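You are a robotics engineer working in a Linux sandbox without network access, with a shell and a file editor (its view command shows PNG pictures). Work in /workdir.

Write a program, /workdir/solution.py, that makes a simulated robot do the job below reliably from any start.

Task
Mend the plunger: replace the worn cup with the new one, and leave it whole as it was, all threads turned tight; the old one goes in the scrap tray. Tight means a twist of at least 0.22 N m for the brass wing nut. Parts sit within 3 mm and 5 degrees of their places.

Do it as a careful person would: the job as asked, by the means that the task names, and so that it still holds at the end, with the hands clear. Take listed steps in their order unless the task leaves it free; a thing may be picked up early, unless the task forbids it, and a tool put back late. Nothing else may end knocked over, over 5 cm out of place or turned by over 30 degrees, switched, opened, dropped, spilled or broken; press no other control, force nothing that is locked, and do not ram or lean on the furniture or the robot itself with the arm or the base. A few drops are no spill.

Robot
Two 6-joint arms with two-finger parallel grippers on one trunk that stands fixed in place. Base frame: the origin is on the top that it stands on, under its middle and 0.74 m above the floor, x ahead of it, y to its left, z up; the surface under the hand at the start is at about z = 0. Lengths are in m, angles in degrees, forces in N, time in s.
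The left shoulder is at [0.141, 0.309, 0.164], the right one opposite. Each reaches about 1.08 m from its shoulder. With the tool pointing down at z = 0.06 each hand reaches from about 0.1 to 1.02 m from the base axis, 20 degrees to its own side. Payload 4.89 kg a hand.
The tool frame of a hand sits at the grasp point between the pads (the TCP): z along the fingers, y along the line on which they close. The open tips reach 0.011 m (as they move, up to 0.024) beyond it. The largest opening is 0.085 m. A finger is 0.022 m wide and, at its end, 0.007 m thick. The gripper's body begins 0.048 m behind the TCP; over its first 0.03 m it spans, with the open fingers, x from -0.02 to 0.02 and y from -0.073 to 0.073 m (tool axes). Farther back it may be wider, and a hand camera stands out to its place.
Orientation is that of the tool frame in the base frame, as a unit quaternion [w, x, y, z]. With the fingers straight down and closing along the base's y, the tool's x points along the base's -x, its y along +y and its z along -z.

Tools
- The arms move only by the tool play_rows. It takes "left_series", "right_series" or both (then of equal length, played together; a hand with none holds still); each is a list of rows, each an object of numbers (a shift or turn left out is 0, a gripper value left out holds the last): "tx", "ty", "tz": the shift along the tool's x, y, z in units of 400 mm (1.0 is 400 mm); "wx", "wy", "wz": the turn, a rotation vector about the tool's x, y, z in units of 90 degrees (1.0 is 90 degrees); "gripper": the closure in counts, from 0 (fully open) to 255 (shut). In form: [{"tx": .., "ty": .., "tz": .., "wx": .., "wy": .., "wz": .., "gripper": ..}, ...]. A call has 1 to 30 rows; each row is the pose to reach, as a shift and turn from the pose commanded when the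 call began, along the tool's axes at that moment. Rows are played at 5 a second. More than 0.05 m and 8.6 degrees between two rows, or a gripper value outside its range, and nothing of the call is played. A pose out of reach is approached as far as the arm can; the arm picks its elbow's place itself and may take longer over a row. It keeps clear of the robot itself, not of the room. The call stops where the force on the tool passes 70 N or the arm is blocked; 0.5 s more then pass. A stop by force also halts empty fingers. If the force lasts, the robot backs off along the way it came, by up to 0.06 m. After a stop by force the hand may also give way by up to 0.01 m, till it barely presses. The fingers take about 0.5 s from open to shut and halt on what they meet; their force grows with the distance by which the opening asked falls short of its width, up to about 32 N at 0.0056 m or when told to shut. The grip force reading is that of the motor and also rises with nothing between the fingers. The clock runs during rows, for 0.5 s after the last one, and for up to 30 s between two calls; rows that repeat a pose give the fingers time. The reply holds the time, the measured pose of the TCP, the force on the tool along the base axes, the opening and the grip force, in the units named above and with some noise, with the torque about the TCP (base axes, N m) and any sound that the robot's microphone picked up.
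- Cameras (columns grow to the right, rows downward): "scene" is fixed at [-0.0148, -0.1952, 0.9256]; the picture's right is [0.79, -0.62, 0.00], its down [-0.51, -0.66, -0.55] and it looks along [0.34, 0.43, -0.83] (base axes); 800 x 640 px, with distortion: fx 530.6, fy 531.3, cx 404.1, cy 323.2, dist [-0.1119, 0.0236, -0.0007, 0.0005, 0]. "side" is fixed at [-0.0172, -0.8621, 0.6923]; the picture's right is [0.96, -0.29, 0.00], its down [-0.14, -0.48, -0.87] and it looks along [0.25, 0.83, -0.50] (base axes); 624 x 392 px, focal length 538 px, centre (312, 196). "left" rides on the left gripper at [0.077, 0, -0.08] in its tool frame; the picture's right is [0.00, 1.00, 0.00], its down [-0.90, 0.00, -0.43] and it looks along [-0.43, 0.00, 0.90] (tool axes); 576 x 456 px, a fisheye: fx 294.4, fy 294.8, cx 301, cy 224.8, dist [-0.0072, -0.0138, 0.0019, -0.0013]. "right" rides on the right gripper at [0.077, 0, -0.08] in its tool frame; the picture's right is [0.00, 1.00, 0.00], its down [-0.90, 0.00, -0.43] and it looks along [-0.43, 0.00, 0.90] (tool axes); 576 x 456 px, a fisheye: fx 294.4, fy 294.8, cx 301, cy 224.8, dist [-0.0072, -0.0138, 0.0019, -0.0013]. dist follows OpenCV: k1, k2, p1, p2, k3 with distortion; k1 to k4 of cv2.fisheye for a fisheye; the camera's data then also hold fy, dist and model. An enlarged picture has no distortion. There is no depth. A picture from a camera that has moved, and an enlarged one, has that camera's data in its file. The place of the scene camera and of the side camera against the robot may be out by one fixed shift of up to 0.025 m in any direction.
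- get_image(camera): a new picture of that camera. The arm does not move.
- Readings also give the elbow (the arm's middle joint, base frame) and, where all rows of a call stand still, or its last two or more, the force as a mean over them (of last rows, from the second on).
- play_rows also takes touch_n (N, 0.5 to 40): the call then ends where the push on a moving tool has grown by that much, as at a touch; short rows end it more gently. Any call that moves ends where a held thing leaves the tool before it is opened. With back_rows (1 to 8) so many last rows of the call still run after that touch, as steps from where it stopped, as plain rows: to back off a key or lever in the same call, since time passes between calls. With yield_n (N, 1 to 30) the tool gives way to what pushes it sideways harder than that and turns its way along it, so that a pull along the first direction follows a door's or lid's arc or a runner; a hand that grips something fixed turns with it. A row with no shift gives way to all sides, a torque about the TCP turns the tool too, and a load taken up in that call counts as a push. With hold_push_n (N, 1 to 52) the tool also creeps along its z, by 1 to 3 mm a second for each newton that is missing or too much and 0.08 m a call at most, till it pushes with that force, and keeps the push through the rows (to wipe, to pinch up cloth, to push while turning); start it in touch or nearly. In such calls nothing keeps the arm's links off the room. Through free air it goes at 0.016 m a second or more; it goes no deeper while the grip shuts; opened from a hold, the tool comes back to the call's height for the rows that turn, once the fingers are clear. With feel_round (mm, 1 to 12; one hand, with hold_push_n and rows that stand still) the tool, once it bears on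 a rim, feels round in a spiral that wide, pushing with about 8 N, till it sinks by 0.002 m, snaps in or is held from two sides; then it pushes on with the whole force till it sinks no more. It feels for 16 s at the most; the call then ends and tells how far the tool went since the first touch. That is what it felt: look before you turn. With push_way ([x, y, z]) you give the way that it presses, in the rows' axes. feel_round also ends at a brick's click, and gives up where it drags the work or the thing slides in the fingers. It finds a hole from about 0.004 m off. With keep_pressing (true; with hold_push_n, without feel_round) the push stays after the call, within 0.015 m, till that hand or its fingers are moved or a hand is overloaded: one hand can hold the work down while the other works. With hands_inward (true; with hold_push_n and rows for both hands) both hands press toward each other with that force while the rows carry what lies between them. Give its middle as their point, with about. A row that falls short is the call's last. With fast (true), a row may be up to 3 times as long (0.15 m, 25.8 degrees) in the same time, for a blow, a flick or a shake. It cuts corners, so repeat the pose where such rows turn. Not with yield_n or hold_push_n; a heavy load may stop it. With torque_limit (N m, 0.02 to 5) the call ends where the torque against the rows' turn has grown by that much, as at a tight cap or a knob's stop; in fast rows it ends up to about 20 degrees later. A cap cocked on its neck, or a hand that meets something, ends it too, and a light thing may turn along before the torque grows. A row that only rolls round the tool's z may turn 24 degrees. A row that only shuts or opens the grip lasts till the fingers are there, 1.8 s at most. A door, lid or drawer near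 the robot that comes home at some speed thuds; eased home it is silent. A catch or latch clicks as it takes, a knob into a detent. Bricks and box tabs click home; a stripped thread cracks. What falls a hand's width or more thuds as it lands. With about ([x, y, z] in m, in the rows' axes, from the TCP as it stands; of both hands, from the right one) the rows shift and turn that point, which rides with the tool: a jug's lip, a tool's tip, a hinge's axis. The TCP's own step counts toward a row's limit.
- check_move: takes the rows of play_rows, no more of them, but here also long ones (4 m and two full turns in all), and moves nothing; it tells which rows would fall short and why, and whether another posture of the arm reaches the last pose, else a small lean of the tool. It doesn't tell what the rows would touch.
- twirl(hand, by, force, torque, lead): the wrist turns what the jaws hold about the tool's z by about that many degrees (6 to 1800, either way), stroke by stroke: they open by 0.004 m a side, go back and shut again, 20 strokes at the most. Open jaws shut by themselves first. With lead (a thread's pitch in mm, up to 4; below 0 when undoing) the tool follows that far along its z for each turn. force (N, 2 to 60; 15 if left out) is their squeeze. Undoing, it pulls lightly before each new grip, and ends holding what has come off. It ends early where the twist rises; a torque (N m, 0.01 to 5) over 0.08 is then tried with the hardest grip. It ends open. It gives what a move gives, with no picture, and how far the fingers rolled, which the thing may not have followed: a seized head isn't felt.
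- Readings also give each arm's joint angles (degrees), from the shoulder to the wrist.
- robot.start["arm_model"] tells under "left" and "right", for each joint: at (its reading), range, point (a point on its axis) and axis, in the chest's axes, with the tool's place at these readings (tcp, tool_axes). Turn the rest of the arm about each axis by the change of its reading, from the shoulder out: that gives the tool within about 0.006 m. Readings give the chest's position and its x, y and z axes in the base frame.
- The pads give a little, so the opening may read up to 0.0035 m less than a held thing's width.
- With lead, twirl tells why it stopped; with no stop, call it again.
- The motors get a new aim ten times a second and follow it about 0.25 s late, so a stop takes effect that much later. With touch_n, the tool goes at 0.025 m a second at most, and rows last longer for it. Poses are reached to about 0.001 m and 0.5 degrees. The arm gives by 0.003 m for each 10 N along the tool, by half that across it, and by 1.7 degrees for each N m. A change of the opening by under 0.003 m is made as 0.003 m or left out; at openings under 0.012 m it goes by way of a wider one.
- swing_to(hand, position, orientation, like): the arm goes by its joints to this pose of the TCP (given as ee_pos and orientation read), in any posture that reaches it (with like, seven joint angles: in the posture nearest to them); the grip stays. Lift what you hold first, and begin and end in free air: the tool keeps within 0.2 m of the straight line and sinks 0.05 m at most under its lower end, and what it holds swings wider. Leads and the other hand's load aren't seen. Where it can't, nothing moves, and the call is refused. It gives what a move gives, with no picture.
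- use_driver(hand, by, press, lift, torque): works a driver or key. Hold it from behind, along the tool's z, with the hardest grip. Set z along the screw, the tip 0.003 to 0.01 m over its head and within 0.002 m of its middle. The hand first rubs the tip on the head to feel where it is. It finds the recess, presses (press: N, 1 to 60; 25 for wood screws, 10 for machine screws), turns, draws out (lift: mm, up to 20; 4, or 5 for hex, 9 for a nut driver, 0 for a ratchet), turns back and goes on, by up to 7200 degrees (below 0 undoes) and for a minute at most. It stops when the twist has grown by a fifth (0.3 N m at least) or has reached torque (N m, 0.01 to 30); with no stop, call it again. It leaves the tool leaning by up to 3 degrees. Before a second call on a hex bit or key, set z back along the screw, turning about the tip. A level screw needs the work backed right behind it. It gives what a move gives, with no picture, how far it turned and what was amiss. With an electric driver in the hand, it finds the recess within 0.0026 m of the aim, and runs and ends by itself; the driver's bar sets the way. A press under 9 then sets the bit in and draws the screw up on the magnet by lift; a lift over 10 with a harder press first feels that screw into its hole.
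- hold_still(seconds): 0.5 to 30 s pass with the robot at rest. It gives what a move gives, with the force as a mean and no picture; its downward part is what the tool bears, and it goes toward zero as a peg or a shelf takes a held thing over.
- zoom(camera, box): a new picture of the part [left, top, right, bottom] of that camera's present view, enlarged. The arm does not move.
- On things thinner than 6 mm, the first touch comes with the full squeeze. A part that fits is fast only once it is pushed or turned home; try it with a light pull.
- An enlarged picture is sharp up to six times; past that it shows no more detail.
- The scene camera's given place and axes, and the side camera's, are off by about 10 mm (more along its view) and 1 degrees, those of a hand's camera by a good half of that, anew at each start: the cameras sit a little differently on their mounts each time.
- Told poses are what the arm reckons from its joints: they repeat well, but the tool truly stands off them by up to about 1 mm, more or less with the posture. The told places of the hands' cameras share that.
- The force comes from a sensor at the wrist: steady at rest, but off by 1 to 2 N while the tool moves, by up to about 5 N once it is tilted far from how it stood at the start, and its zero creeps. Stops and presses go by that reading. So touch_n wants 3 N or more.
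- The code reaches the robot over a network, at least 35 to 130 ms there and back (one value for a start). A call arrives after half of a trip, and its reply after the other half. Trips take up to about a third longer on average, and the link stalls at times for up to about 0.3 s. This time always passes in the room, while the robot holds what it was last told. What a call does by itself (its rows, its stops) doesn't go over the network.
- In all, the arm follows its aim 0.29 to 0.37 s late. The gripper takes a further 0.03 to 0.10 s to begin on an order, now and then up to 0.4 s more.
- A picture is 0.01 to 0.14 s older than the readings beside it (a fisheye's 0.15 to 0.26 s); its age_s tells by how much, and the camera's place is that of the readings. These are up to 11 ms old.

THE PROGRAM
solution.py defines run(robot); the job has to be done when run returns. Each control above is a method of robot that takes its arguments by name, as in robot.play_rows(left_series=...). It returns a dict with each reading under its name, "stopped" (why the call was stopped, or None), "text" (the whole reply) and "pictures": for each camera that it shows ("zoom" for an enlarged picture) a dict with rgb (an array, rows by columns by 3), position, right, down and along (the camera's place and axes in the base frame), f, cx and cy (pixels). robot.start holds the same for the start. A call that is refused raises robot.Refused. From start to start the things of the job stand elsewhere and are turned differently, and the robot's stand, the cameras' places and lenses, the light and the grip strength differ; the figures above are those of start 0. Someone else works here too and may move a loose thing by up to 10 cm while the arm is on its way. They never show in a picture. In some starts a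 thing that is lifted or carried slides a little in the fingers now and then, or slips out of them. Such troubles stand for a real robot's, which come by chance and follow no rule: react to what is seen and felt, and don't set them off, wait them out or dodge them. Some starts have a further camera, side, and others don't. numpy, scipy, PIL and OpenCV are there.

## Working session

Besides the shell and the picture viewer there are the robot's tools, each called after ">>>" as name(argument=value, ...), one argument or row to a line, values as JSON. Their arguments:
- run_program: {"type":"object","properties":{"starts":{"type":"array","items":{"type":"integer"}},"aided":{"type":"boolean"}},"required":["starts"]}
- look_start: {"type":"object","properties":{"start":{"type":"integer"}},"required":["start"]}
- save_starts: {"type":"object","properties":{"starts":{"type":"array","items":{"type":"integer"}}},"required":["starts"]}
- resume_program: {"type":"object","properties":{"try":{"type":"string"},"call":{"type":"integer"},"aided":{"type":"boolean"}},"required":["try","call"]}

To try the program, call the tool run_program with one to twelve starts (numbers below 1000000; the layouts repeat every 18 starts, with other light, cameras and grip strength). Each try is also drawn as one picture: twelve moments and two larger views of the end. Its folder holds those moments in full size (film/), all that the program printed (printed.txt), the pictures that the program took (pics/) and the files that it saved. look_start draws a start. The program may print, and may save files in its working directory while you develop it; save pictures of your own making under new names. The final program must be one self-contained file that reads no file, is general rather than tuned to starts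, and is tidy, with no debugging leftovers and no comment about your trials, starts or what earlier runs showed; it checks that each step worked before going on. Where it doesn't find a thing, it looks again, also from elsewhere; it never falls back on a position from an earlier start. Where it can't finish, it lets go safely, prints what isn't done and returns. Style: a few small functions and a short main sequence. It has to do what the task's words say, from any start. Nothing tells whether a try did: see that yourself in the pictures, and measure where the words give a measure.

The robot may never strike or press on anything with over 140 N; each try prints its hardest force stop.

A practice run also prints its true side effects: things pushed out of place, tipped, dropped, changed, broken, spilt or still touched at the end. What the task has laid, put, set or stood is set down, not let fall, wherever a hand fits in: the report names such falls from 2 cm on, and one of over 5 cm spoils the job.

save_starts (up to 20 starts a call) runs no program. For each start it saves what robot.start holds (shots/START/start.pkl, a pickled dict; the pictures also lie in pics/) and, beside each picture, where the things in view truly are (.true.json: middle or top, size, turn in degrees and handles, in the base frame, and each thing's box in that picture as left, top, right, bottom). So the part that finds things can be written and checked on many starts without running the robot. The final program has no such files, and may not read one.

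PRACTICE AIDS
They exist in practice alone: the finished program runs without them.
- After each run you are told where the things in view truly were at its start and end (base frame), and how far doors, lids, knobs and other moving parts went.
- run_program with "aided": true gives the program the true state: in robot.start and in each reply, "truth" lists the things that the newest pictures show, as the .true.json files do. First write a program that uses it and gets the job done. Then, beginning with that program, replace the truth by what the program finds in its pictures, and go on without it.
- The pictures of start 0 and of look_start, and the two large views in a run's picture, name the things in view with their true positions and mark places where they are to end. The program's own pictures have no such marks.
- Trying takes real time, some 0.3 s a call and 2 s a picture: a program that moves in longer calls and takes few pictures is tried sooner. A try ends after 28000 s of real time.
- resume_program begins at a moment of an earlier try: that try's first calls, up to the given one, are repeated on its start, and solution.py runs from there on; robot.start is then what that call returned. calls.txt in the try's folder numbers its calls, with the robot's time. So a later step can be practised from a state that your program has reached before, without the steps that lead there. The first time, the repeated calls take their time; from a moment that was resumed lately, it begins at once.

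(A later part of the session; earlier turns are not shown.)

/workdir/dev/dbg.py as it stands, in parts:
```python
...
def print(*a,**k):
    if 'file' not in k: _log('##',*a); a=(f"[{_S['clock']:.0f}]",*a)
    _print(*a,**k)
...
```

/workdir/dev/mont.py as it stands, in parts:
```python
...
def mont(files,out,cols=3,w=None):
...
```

View /workdir/runs/010_start100/film.png

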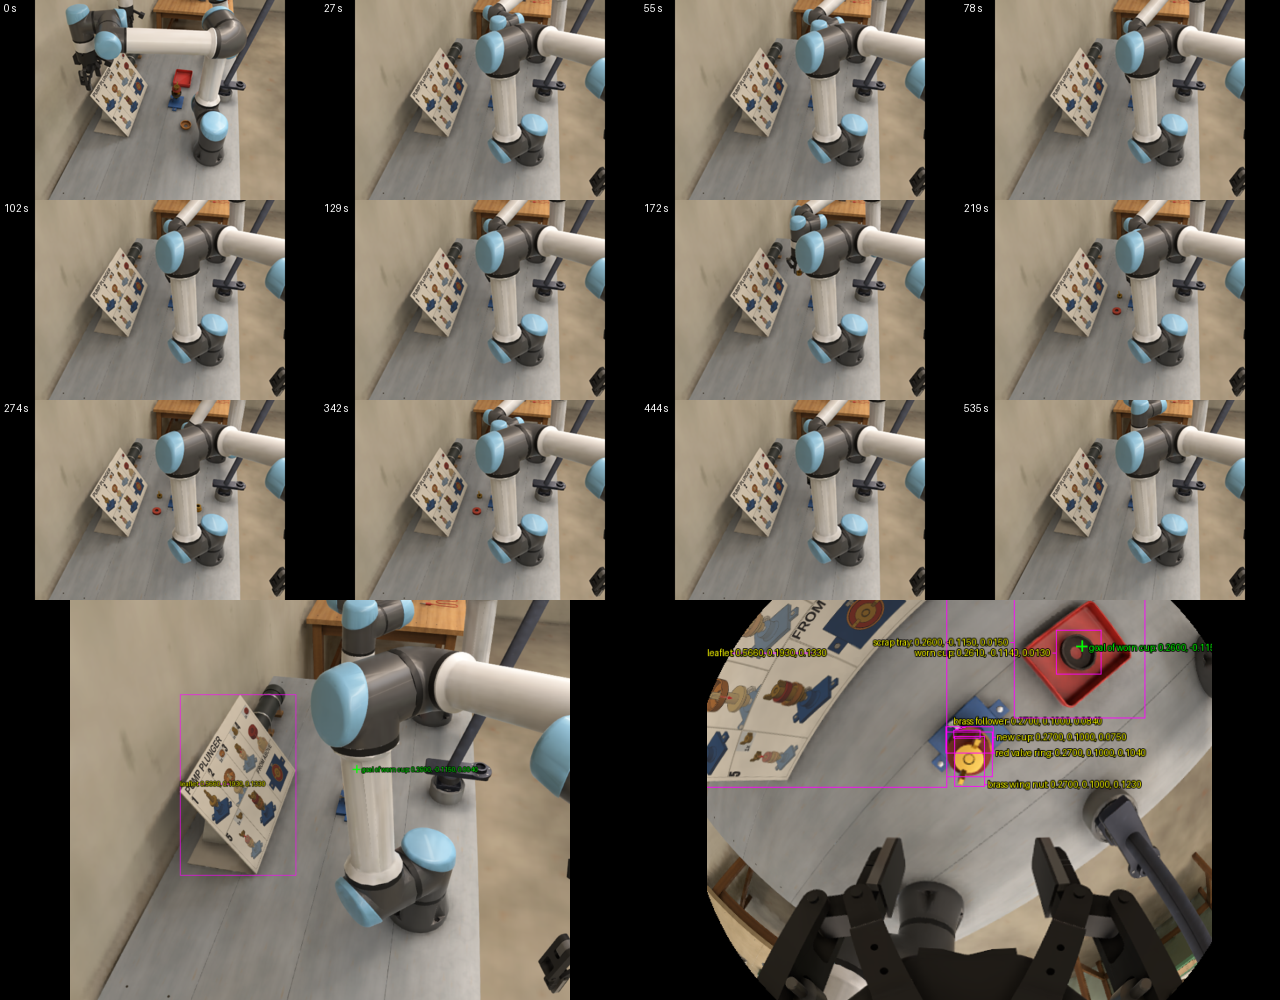

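```bash
cd /workdir; cat > dev/lg.sh <<'E'
# usage: lg.sh dir t0 t1
awk -v a=$2 -v b=$3 '{ if (match($0,/^#[0-9]+ \[[0-9.]+\]/)) { s=$2; gsub(/[\[\]]/,"",s); t=s+0 } if (t>=a && t<=b) print }' $1/log.txt | grep -v "^  #" | sed -E 's/stopped in row ([0-9]+) \(right hand\):/STOP\1/; s/; the commanded.*//; s/, /,/g; s/ lean=-?0\.[0-9]//; s/^(#[0-9]+ \[[0-9.]+\]) ([a-z_]+\/)*([a-z_]+\/[a-z_]+) /\1 \3 /' | cut -c1-${4:-170}
E
bash dev/lg.sh runs/010_start105 215 262; echo; bash dev/lg.sh runs/010_start100 375 412;  bash dev/lg.sh runs/010_start100 488 540 | cut -c1-130
```

```text
#153 [216.3] take/feel p=[0.2195,0.1489,0.1641] yaw=314.8 F=[0.1,0.7,-2.2] Tz=0.01 w=0.0329 
#154 [217.6] shift/move p=[0.2192,0.1489,0.2001] yaw=314.8 F=[-0.3,0.3,-1.9] Tz=0.01 w=0.0329 
#156 [219.7] travel/move p=[0.0832,0.1506,0.2003] yaw=314.8 F=[0.0,0.6,-1.6] Tz=0.0 w=0.0329 
#157 [221.4] set_down/move p=[0.0834,0.1502,0.0776] yaw=314.8 F=[-0.5,0.6,-1.2] Tz=0.0 w=0.0329 
#158 [224.1] set_down/feel p=[0.0834,0.151,0.0374] yaw=314.8 F=[-0.1,0.2,-1.7] Tz=0.01 w=0.0329 STOP10 the force on the tool changed by as much as was asked
#159 [225.2] release/grip p=[0.0833,0.151,0.0375] yaw=314.8 F=[-0.2,0.8,-0.3] Tz=0.02 w=0.0503 
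#160 [226.7] shift/move p=[0.0834,0.1506,0.1001] yaw=314.8 F=[-0.6,0.3,-0.6] Tz=-0.01 w=0.0503 
   FIT follower guess=[0.0838 0.1505 0.    ] -> [0.0833 0.1498 0.0006] shown=[0.88 1.   0.69] TRUE [0.084 0.151 0.   ] tilt=0 yaw=-90.0 err=[-0.7 -1.2  0.6]
#163 [229.0] travel/move p=[0.0832,0.1503,0.2002] yaw=314.8 F=[-0.4,0.4,-0.4] Tz=0.0 w=0.0503 
#164 [230.9] travel/move p=[0.2191,0.1493,0.1999] yaw=314.8 F=[-0.3,0.3,-0.2] Tz=0.0 w=0.0503 
#165 [232.2] travel/move p=[0.2189,0.1493,0.2] yaw=314.8 F=[-0.6,0.4,0.1] Tz=-0.01 w=0.0503 
   FIT worn cup guess=[0.2193 0.1496 0.072 ] -> [0.2186 0.1486 0.0658] shown=[0.83 0.42 0.88] TRUE [0.219 0.149 0.066] tilt=0 yaw=-90.0 err=[-0.4 -0.4 -0.2]
#167 [233.5] grasp/grip p=[0.2189,0.1493,0.1999] yaw=314.8 F=[-0.6,0.8,-0.1] Tz=-0.01 w=0.0833 
#169 [234.9] travel/move p=[0.2182,0.148,0.2001] yaw=314.8 F=[-0.3,0.6,-0.1] Tz=-0.04 w=0.0833 
#170 [236.4] grasp/move p=[0.2183,0.1481,0.1326] yaw=314.8 F=[-0.4,0.1,0.0] Tz=0.03 w=0.0833 
   FIT worn cup guess=[0.2186 0.1486 0.0658] -> [0.2189 0.1489 0.0662] shown=[0.79 0.46 0.73] TRUE [0.219 0.149 0.066] tilt=0 yaw=-90.0 err=[-0.1 -0.1  0.2]
#172 [239.2] grasp/feel p=[0.2194,0.1487,0.0871] yaw=314.8 F=[-0.4,0.2,0.2] Tz=0.0 w=0.0833 
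   FIT worn cup guess=[0.2189 0.1489 0.0662] -> None TRUE [0.219 0.149 0.066] tilt=0 yaw=-90.0
## scrapping the worn cup: the worn cup is not where it was
#174 [241.2] shift/move p=[0.219,0.1492,0.2003] yaw=314.8 F=[-0.2,0.2,-0.3] Tz=-0.01 w=0.0833 
   FIT worn cup guess=[0.2193 0.1496 0.072 ] -> [0.2191 0.1489 0.0661] shown=[0.85 0.44 0.9 ] TRUE [0.219 0.149 0.066] tilt=0 yaw=-90.0 err=[ 0.1 -0.1  0.1]
#176 [242.3] grasp/grip p=[0.219,0.1493,0.2002] yaw=314.8 F=[-0.3,0.2,-0.2] Tz=-0.01 w=0.0833 
#178 [244.0] grasp/move p=[0.2187,0.1487,0.1327] yaw=314.8 F=[-0.5,0.5,0.3] Tz=0.0 w=0.0833 
   FIT worn cup guess=[0.2191 0.1489 0.0661] -> [0.2191 0.1488 0.0663] shown=[0.75 0.44 0.77] TRUE [0.219 0.149 0.066] tilt=0 yaw=-90.0 err=[ 0.1 -0.2  0.3]
#180 [246.8] grasp/feel p=[0.2192,0.1485,0.0876] yaw=314.8 F=[0.0,0.6,0.1] Tz=0.02 w=0.0833 
   FIT worn cup guess=[0.2191 0.1488 0.0663] -> [0.2187 0.1488 0.0661] shown=[0.62 0.33 0.75] TRUE [0.219 0.149 0.066] tilt=0 yaw=-90.0 err=[-0.3 -0.2  0.1]
#182 [248.0] grasp/feel p=[0.2188,0.1495,0.0877] yaw=314.8 F=[0.1,0.2,0.1] Tz=0.03 w=0.0833 
#183 [249.9] close_on/grip p=[0.2189,0.1497,0.0878] yaw=314.8 F=[0.3,0.4,0.1] Tz=0.03 w=0.0562 
#184 [253.2] take/feel p=[0.2188,0.1487,0.1495] yaw=314.8 F=[-0.1,0.2,-1.0] Tz=0.01 w=0.0562 
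#185 [254.7] shift/move p=[0.2187,0.1495,0.1997] yaw=314.8 F=[-0.1,0.4,-0.7] Tz=-0.02 w=0.0562 
#187 [256.1] travel/move p=[0.2185,0.1492,0.2204] yaw=314.8 F=[0.0,0.9,-0.7] Tz=0.0 w=0.0562 
#188 [258.0] travel/move p=[0.1594,-0.018,0.22] yaw=314.8 F=[-0.1,0.6,-0.5] Tz=0.01 w=0.0562 
#191 [259.8] travel/move p=[0.2108,-0.0633,0.2197] yaw=314.8 F=[-0.1,0.8,-0.8] Tz=-0.02 w=0.0562 
#192 [260.9] travel/roll p=[0.2116,-0.063,0.2204] yaw=359.9 F=[-0.2,0.6,-0.2] Tz=-0.01 w=0.0562 

#273 [377.7] grasp/feel p=[0.3737,0.0714,0.0271] yaw=314.4 F=[-0.1,-0.6,-0.3] Tz=0.03 w=0.0704 
   FIT wing nut guess=[0.3736 0.0715 0.0003] -> [0.3741 0.0716 0.0004] shown=[0.81 1.  ] TRUE [0.375 0.071 0.   ] tilt=0 yaw=112.0 err=[-0.9  0.6  0.4]
#275 [379.0] grasp/feel p=[0.3737,0.0714,0.0271] yaw=314.4 F=[0.2,-0.8,0.0] Tz=0.04 w=0.0704 
#276 [380.4] close_on/grip p=[0.3738,0.0715,0.0272] yaw=314.4 F=[0.3,-0.4,0.7] Tz=0.03 w=0.0295 
#277 [382.4] shift/move p=[0.3742,0.0716,0.1994] yaw=314.4 F=[-0.2,-0.4,-2.5] Tz=0.01 w=0.0295 
#279 [384.1] travel/move p=[0.3742,0.0717,0.1997] yaw=329.7 F=[-0.1,0.4,-1.3] Tz=0.01 w=0.0295 
#280 [385.8] travel/move p=[0.2689,0.0997,0.1997] yaw=329.7 F=[-0.2,0.2,-1.4] Tz=0.03 w=0.0295 
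#281 [387.2] hold_over_stem/move p=[0.2691,0.0997,0.1709] yaw=329.7 F=[-0.7,0.0,-1.8] Tz=0.04 w=0.0295 
   FIT wing nut guess=[0.2693 0.0998 0.1441] -> [0.2691 0.0995 0.1444] shown=[0.48 0.96] TRUE [0.27  0.099 0.144] tilt=0 yaw=127.0 err=[-0.9  0.5  0.4]
#283 [388.9] shift/move p=[0.2688,0.1005,0.1584] yaw=329.7 F=[-0.1,-0.6,-1.0] Tz=0.04 w=0.0295 
#284 [390.5] start_thread/feel p=[0.2691,0.1005,0.1477] yaw=329.7 F=[-0.3,0.0,0.5] Tz=0.03 w=0.0295 STOP3 the force on the tool changed by as much as was asked
#285 [391.9] shift/move p=[0.2691,0.1005,0.1477] yaw=329.7 F=[-0.7,-0.8,2.6] Tz=0.03 w=0.0295 
#286 [395.7] start_thread/roll p=[0.2704,0.0999,0.1466] yaw=149.7 F=[5.0,-2.4,4.9] Tz=0.07 w=0.0295 
#287 [397.1] shift/move p=[0.2704,0.0999,0.1466] yaw=149.8 F=[3.6,-0.9,-2.3] Tz=0.06 w=0.0295 
#288 [398.4] shift/move p=[0.2704,0.0999,0.1466] yaw=149.7 F=[5.7,-2.2,4.6] Tz=0.04 w=0.0295 
#289 [400.0] release/grip p=[0.2704,0.0999,0.1466] yaw=149.6 F=[0.4,-0.1,-0.2] Tz=0.04 w=0.07 
#290 [401.6] shift/move p=[0.2683,0.1007,0.1999] yaw=150.0 F=[-1.1,-0.6,-0.5] Tz=0.01 w=0.07 
   FIT wing nut guess=[0.269  0.1004 0.116 ] -> [0.2695 0.1001 0.1192] shown=[0.79 0.98] TRUE [0.27 0.1  0.12] tilt=0 yaw=-53.0 err=[-0.5  0.1 -0.8]
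   WINGS -54.0 true -53.0
#292 [402.8] grasp/grip p=[0.2683,0.1007,0.1999] yaw=150.0 F=[-0.8,-0.6,-0.7] Tz=0.01 w=0.07 
#294 [405.3] travel/roll p=[0.2689,0.1005,0.1998] yaw=328.7 F=[-0.8,-0.6,0.0] Tz=0.02 w=0.07 
#295 [406.7] travel/move p=[0.2688,0.1006,0.1999] yaw=328.5 F=[-0.6,-1.0,0.1] Tz=0.01 w=0.07 
#296 [408.2] grasp/move p=[0.2688,0.1007,0.1905] yaw=328.5 F=[0.1,0.0,0.3] Tz=0.04 w=0.07 
   FIT wing nut guess=[0.2695 0.1001 0.1192] -> [0.2692 0.1004 0.1198] shown=[0.83 0.98] TRUE [0.27 0.1  0.12] tilt=0 yaw=-53.0 err=[-0.8  0.4 -0.2]
#298 [411.1] grasp/feel p=[0.2693,0.1004,0.1462] yaw=328.5 F=[0.0,-0.3,-0.6] Tz=0.03 w=0.07 
   FIT wing nut guess=[0.2692 0.1004 0.1198] -> [0.2693 0.1001 0.1202] shown=[0.79 1.  ] TRUE [0.27 0.1  0.12] tilt=0 yaw=-53.0 err=[-0.7  0.1  0.2]
#338 [491.3] run_down/roll p=[0.2699,0.1,0.1378] yaw=148.8 F=[3.2,1.7,-0.1] Tz=0.07 w=0.0295 
#339 [493.1] regrip/grip p=[0.2694,0.0998,0.1375] yaw=148.7 F=[0.3,-0.5,0.3] Tz=0.03 w=0.07 
#340 [495.5] regrip/roll p=[0.2693,0.0999,0.1373] yaw=328.8 F=[-0.2,0.0,-0.6] Tz=0.03 w=0.0704 
#341 [496.6] close_on/grip p=[0.2693,0.1006,0.1387] yaw=328.8 F=[0.9,1.8,1.0] Tz=0.06 w=0.0295 
#342 [503.4] run_down/roll p=[0.2701,0.1002,0.1378] yaw=148.9 F=[2.6,0.2,2.5] Tz=0.14 w=0.0295 
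#343 [504.6] regrip/grip p=[0.2695,0.0995,0.1372] yaw=148.8 F=[-0.6,-0.1,-0.5] Tz=0.03 w=0.07 
#344 [507.0] regrip/roll p=[0.2694,0.0997,0.137] yaw=328.8 F=[0.2,0.2,-1.3] Tz=0.03 w=0.07 
#345 [509.0] close_on/grip p=[0.2697,0.1004,0.1374] yaw=328.8 F=[-0.2,0.4,-0.9] Tz=0.04 w=0.0295 
#346 [510.1] run_down/roll p=[0.2697,0.1004,0.1374] yaw=322.2 F=[0.0,0.6,-0.4] Tz=-0.17 w=0.0295 STOP3 the torque grew by the amou
#347 [511.7] run_down/grip p=[0.2697,0.1004,0.1373] yaw=322.7 F=[0.3,-0.2,-0.3] Tz=0.03 w=0.0704 
#348 [513.3] shift/move p=[0.2696,0.1,0.2002] yaw=322.7 F=[0.3,0.1,-0.8] Tz=0.01 w=0.0704 
   FIT wing nut guess=[0.269  0.1004 0.116 ] -> [0.2693 0.1001 0.1102] shown=[0.85 1.  ] TRUE [0.27 0.1  0.11] tilt=0 yaw=120.0 er
   WINGS -61.0 true 120.0
#350 [514.5] grasp/grip p=[0.2697,0.1,0.2002] yaw=322.7 F=[0.1,-0.4,-0.9] Tz=0.01 w=0.0704 
#352 [516.0] travel/move p=[0.2696,0.1,0.2001] yaw=322.1 F=[0.1,0.1,-1.5] Tz=0.01 w=0.0704 
#353 [517.4] grasp/move p=[0.2696,0.0999,0.1815] yaw=322.1 F=[0.1,0.3,0.5] Tz=0.03 w=0.0704 
   FIT wing nut guess=[0.2693 0.1001 0.1102] -> [0.2691 0.1005 0.1098] shown=[0.85 1.  ] TRUE [0.27 0.1  0.11] tilt=0 yaw=120.0 er
#355 [520.5] grasp/feel p=[0.2689,0.1002,0.1362] yaw=322.1 F=[-0.1,0.0,-0.2] Tz=0.04 w=0.0704 
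   FIT wing nut guess=[0.2691 0.1005 0.1098] -> [0.2684 0.1007 0.11  ] shown=[0.81 1.  ] TRUE [0.27 0.1  0.11] tilt=0 yaw=120.0 er
#357 [521.8] grasp/feel p=[0.2687,0.1012,0.1363] yaw=322.1 F=[0.0,0.1,-0.7] Tz=0.04 w=0.0704 
#358 [523.8] close_on/grip p=[0.2687,0.1013,0.1363] yaw=322.1 F=[1.6,2.1,-0.9] Tz=0.04 w=0.0295 
#359 [525.6] tighten/grip p=[0.2686,0.1012,0.1362] yaw=322.1 F=[0.0,0.3,-0.9] Tz=0.03 w=0.07 
#360 [527.0] tighten/grip p=[0.2687,0.1013,0.1363] yaw=322.1 F=[0.0,0.4,-0.6] Tz=0.01 w=0.0295 
#361 [528.0] tighten/roll p=[0.2687,0.1013,0.1363] yaw=321.0 F=[-1.4,-1.0,0.6] Tz=0.25 w=0.0295 
#362 [528.9] tighten/roll p=[0.2687,0.1013,0.1363] yaw=319.7 F=[1.0,1.1,-0.6] Tz=0.3 w=0.0295 
#363 [529.9] tighten/roll p=[0.2687,0.1014,0.1363] yaw=318.9 F=[-0.7,-1.7,1.3] Tz=0.3 w=0.0295 
#364 [530.9] tighten/roll p=[0.2687,0.1014,0.1363] yaw=318.7 F=[1.2,1.3,-0.6] Tz=0.22 w=0.0295 
#365 [531.8] tighten/roll p=[0.2688,0.1014,0.1363] yaw=317.1 F=[-0.7,-2.1,1.8] Tz=0.37 w=0.0295 
#366 [533.0] tighten/grip p=[0.2687,0.1014,0.1361] yaw=316.6 F=[-0.2,-0.4,-0.5] Tz=0.04 w=0.07 
## The plunger is mended.
#367 [535.0] shift/move p=[0.2683,0.1015,0.2998] yaw=316.6 F=[-0.5,-0.3,-0.3] Tz=0.01 w=0.07 
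```

```bash
cd /workdir; cat > dev/fits.py <<'E'
import re,sys,glob,numpy as np,collections
np.set_printoptions(precision=2,suppress=True,linewidth=200)
def arr(s): return np.array([float(x) for x in s.split()])
def fits(d):
    out=[]; mount=np.zeros(6); pics=sorted(glob.glob(d+'/pics/*zoom.png')); k=-1
    for l in open(d+'/log.txt'):
        m=re.match(r'  #(\d+) zoom (\S+)',l)
        if m: k+=1; where=m[2]
        m=re.match(r'   MOUNT \[(.*?)\] \[(.*?)\]',l)
        if m: mount=arr(m[1]); stem=arr(m[2])
        m=re.match(r'   FIT (.*) guess=\[(.*?)\] -> (None|\[(.*?)\])( shown=\[(.*?)\])?( TRUE \[(.*?)\] tilt=(\S+))?',l)
        if m: out.append(dict(d=d,pic=pics[k] if k<len(pics) else None,where=where,part=m[1],guess=arr(m[2]),foot=m[4] and arr(m[4]),shown=m[6] and arr(m[6]),true=m[8] and arr(m[8]),tilt=m[9] and float(m[9]),mount=mount))
    return out
def kind(f):
    w=f['where']
    if 'calibrate' in w: return 'cal'
    if 'hold_over' in w: return 'hand'
    return ('stem' if f['guess'][2]>0.05 else 'table')+('-far' if 'spot_part' in w else '')
if __name__=='__main__':
    G=collections.defaultdict(list)
    for d in sys.argv[1:]:
        for f in fits(d):
            if f['foot'] is None: print('NONE',d,f['pic'] and f['pic'][-12:],f['where'][-40:],f['part'],f['guess'],f['true'],f['tilt'])
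            elif f['true'] is not None: G[f['part'],kind(f)].append(np.r_[(f['foot'][:3]-f['true'])*1000,f['shown'].min(),f['shown'].mean()])
    for k in sorted(G):
        a=np.array(G[k]); print(k,len(a),'mean',a.mean(0)[:3],'maxabs',np.abs(a).max(0)[:3],'minshown',a.min(0)[3:])
E
python3 dev/fits.py runs/010_start*; grep -h LEAFLET runs/010_start*/log.txt | cut -c1-170;  python3 - <<'E'
import sys; sys.path.insert(0,'/workdir/dev')
from fits import *; from mont import mont
F=[f for d in sorted(glob.glob('runs/010_start*'))[:4] for f in fits(d) if kind(f)=='hand']
mont([f['pic'] for f in F],'/tmp/a.png',5,340)
E
```

```text
NONE runs/010_start101 046_zoom.png survey/find/spot_part/locate/close new cup [0.3  0.04 0.  ] [0.13 0.09 0.  ] 0.0
NONE runs/010_start103 305_zoom.png thread_on/take/find/on_stem/locate/close valve ring [0.27 0.1  0.1 ] [0.2 0.1 0. ] 180.0
NONE runs/010_start105 204_zoom.png scrap/take/grasp/locate/close worn cup [0.22 0.15 0.07] [0.22 0.15 0.07] 0.0
('follower', 'hand') 6 mean [0.07 0.3  0.52] maxabs [1.1 0.8 0.8] minshown [0.44 0.65]
('follower', 'stem') 24 mean [ 0.19 -0.06  0.54] maxabs [1.4 1.2 1. ] minshown [0.56 0.64]
('follower', 'table') 18 mean [0.25 0.09 0.53] maxabs [1.2 1.2 0.9] minshown [0.62 0.84]
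('follower', 'table-far') 6 mean [-0.43  0.12 -0.13] maxabs [1.4 1.8 0.5] minshown [0.62 0.86]
('new cup', 'hand') 6 mean [0.28 0.27 1.05] maxabs [1.2 0.8 1.7] minshown [0.6  0.75]
('new cup', 'stem') 6 mean [0.45 0.25 1.02] maxabs [1.2 0.7 1.3] minshown [0.35 0.76]
('new cup', 'table') 12 mean [ 0.56 -0.18  1.01] maxabs [2.3 1.  1.3] minshown [0.79 0.93]
('new cup', 'table-far') 12 mean [-0.19 -0.05  1.04] maxabs [2.6 1.3 2. ] minshown [0.79 0.92]
('valve ring', 'hand') 6 mean [-0.22  0.53 -0.72] maxabs [2.4 1.8 1.7] minshown [0.44 0.7 ]
('valve ring', 'stem') 24 mean [ 0.17 -0.01  0.51] maxabs [1.  0.8 1. ] minshown [0.73 0.77]
('valve ring', 'table') 20 mean [0.19 0.02 0.41] maxabs [1.6 1.1 0.8] minshown [0.94 0.97]
('valve ring', 'table-far') 7 mean [-0.03  0.16  0.01] maxabs [0.9 0.7 0.9] minshown [0.98 0.99]
('wing nut', 'cal') 36 mean [ 0.53  0.4  -1.09] maxabs [12.9 11.3 16.7] minshown [0.33 0.69]
('wing nut', 'hand') 5 mean [-0.12  0.02  0.34] maxabs [1.4 0.5 1.1] minshown [0.48 0.72]
('wing nut', 'stem') 54 mean [0.1  0.13 0.13] maxabs [1.6 0.7 0.8] minshown [0.71 0.85]
('wing nut', 'table') 18 mean [0.08 0.37 0.4 ] maxabs [1.4 1.2 0.9] minshown [0.75 0.86]
('wing nut', 'table-far') 6 mean [ 0.38  0.78 -0.82] maxabs [1.2 1.5 1.6] minshown [0.81 0.89]
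('worn cup', 'stem') 20 mean [-0.    0.14  0.27] maxabs [1.3 0.6 0.7] minshown [0.33 0.57]
('worn cup', 'table') 6 mean [0.18 0.07 0.23] maxabs [1.2 0.8 0.5] minshown [0.67 0.8 ]
('worn cup', 'table-far') 6 mean [ 0.25  0.28 -0.6 ] maxabs [1.2 1.  1. ] minshown [0.79 0.88]
   LEAFLET 1620 [ 0.4762  0.4242 -0.    ] [ 0.4865 -0.1657  0.    ] None 0.3
   LEAFLET 1512 [ 0.4631  0.4306 -0.    ] [ 0.4631 -0.1194  0.    ] {'name': 'leaflet', 'centre': [0.566, 0.193, 0.133], 'size': [0.42, 0.193, 0.265], 'yaw': -90.0, 'tilt
   LEAFLET 1242 [ 0.4163  0.4144 -0.    ] [ 0.432  -0.0353  0.    ] {'name': 'leaflet', 'centre': [0.509, 0.184, 0.133], 'size': [0.42, 0.193, 0.265], 'yaw': -89.0, 'tilt
   LEAFLET 1269 [ 0.3985  0.4108 -0.    ] [ 0.4146 -0.0489  0.    ] {'name': 'leaflet', 'centre': [0.509, 0.184, 0.133], 'size': [0.42, 0.193, 0.265], 'yaw': -89.0, 'tilt
   LEAFLET 1350 [ 0.3917  0.3228 -0.    ] [ 0.4429 -0.1645  0.    ] {'name': 'leaflet', 'centre': [0.511, 0.078, 0.133], 'size': [0.42, 0.193, 0.265], 'yaw': -84.0, 'tilt
   LEAFLET 1350 [ 0.3894  0.3231 -0.    ] [ 0.4321 -0.165   0.    ] {'name': 'leaflet', 'centre': [0.511, 0.078, 0.133], 'size': [0.42, 0.193, 0.265], 'yaw': -84.0, 'tilt
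   LEAFLET 1323 [ 0.4421  0.4455 -0.    ] [ 0.417  -0.0339  0.    ] {'name': 'leaflet', 'centre': [0.53, 0.215, 0.133], 'size': [0.42, 0.193, 0.265], 'yaw': -93.0, 'tilt'
   LEAFLET 1350 [ 0.4422  0.4493 -0.    ] [ 0.4165 -0.0401  0.    ] {'name': 'leaflet', 'centre': [0.53, 0.215, 0.133], 'size': [0.42, 0.193, 0.265], 'yaw': -93.0, 'tilt'
   LEAFLET 1350 [ 0.3806  0.3553 -0.    ] [ 0.4991 -0.1201  0.    ] None 0.3
   LEAFLET 1350 [ 0.3857  0.3548 -0.    ] [ 0.5125 -0.1185  0.    ] {'name': 'leaflet', 'centre': [0.546, 0.142, 0.133], 'size': [0.42, 0.193, 0.265], 'yaw': -76.0, 'tilt
   LEAFLET 1215 [ 0.38    0.5415 -0.    ] [ 0.4412  0.1058 -0.    ] {'name': 'leaflet', 'centre': [0.514, 0.328, 0.133], 'size': [0.42, 0.193, 0.265], 'yaw': -84.0, 'tilt
   LEAFLET 1215 [ 0.3826  0.5392 -0.    ] [ 0.4362  0.1025 -0.    ] {'name': 'leaflet', 'centre': [0.514, 0.328, 0.133], 'size': [0.42, 0.193, 0.265], 'yaw': -84.0, 'tilt
```

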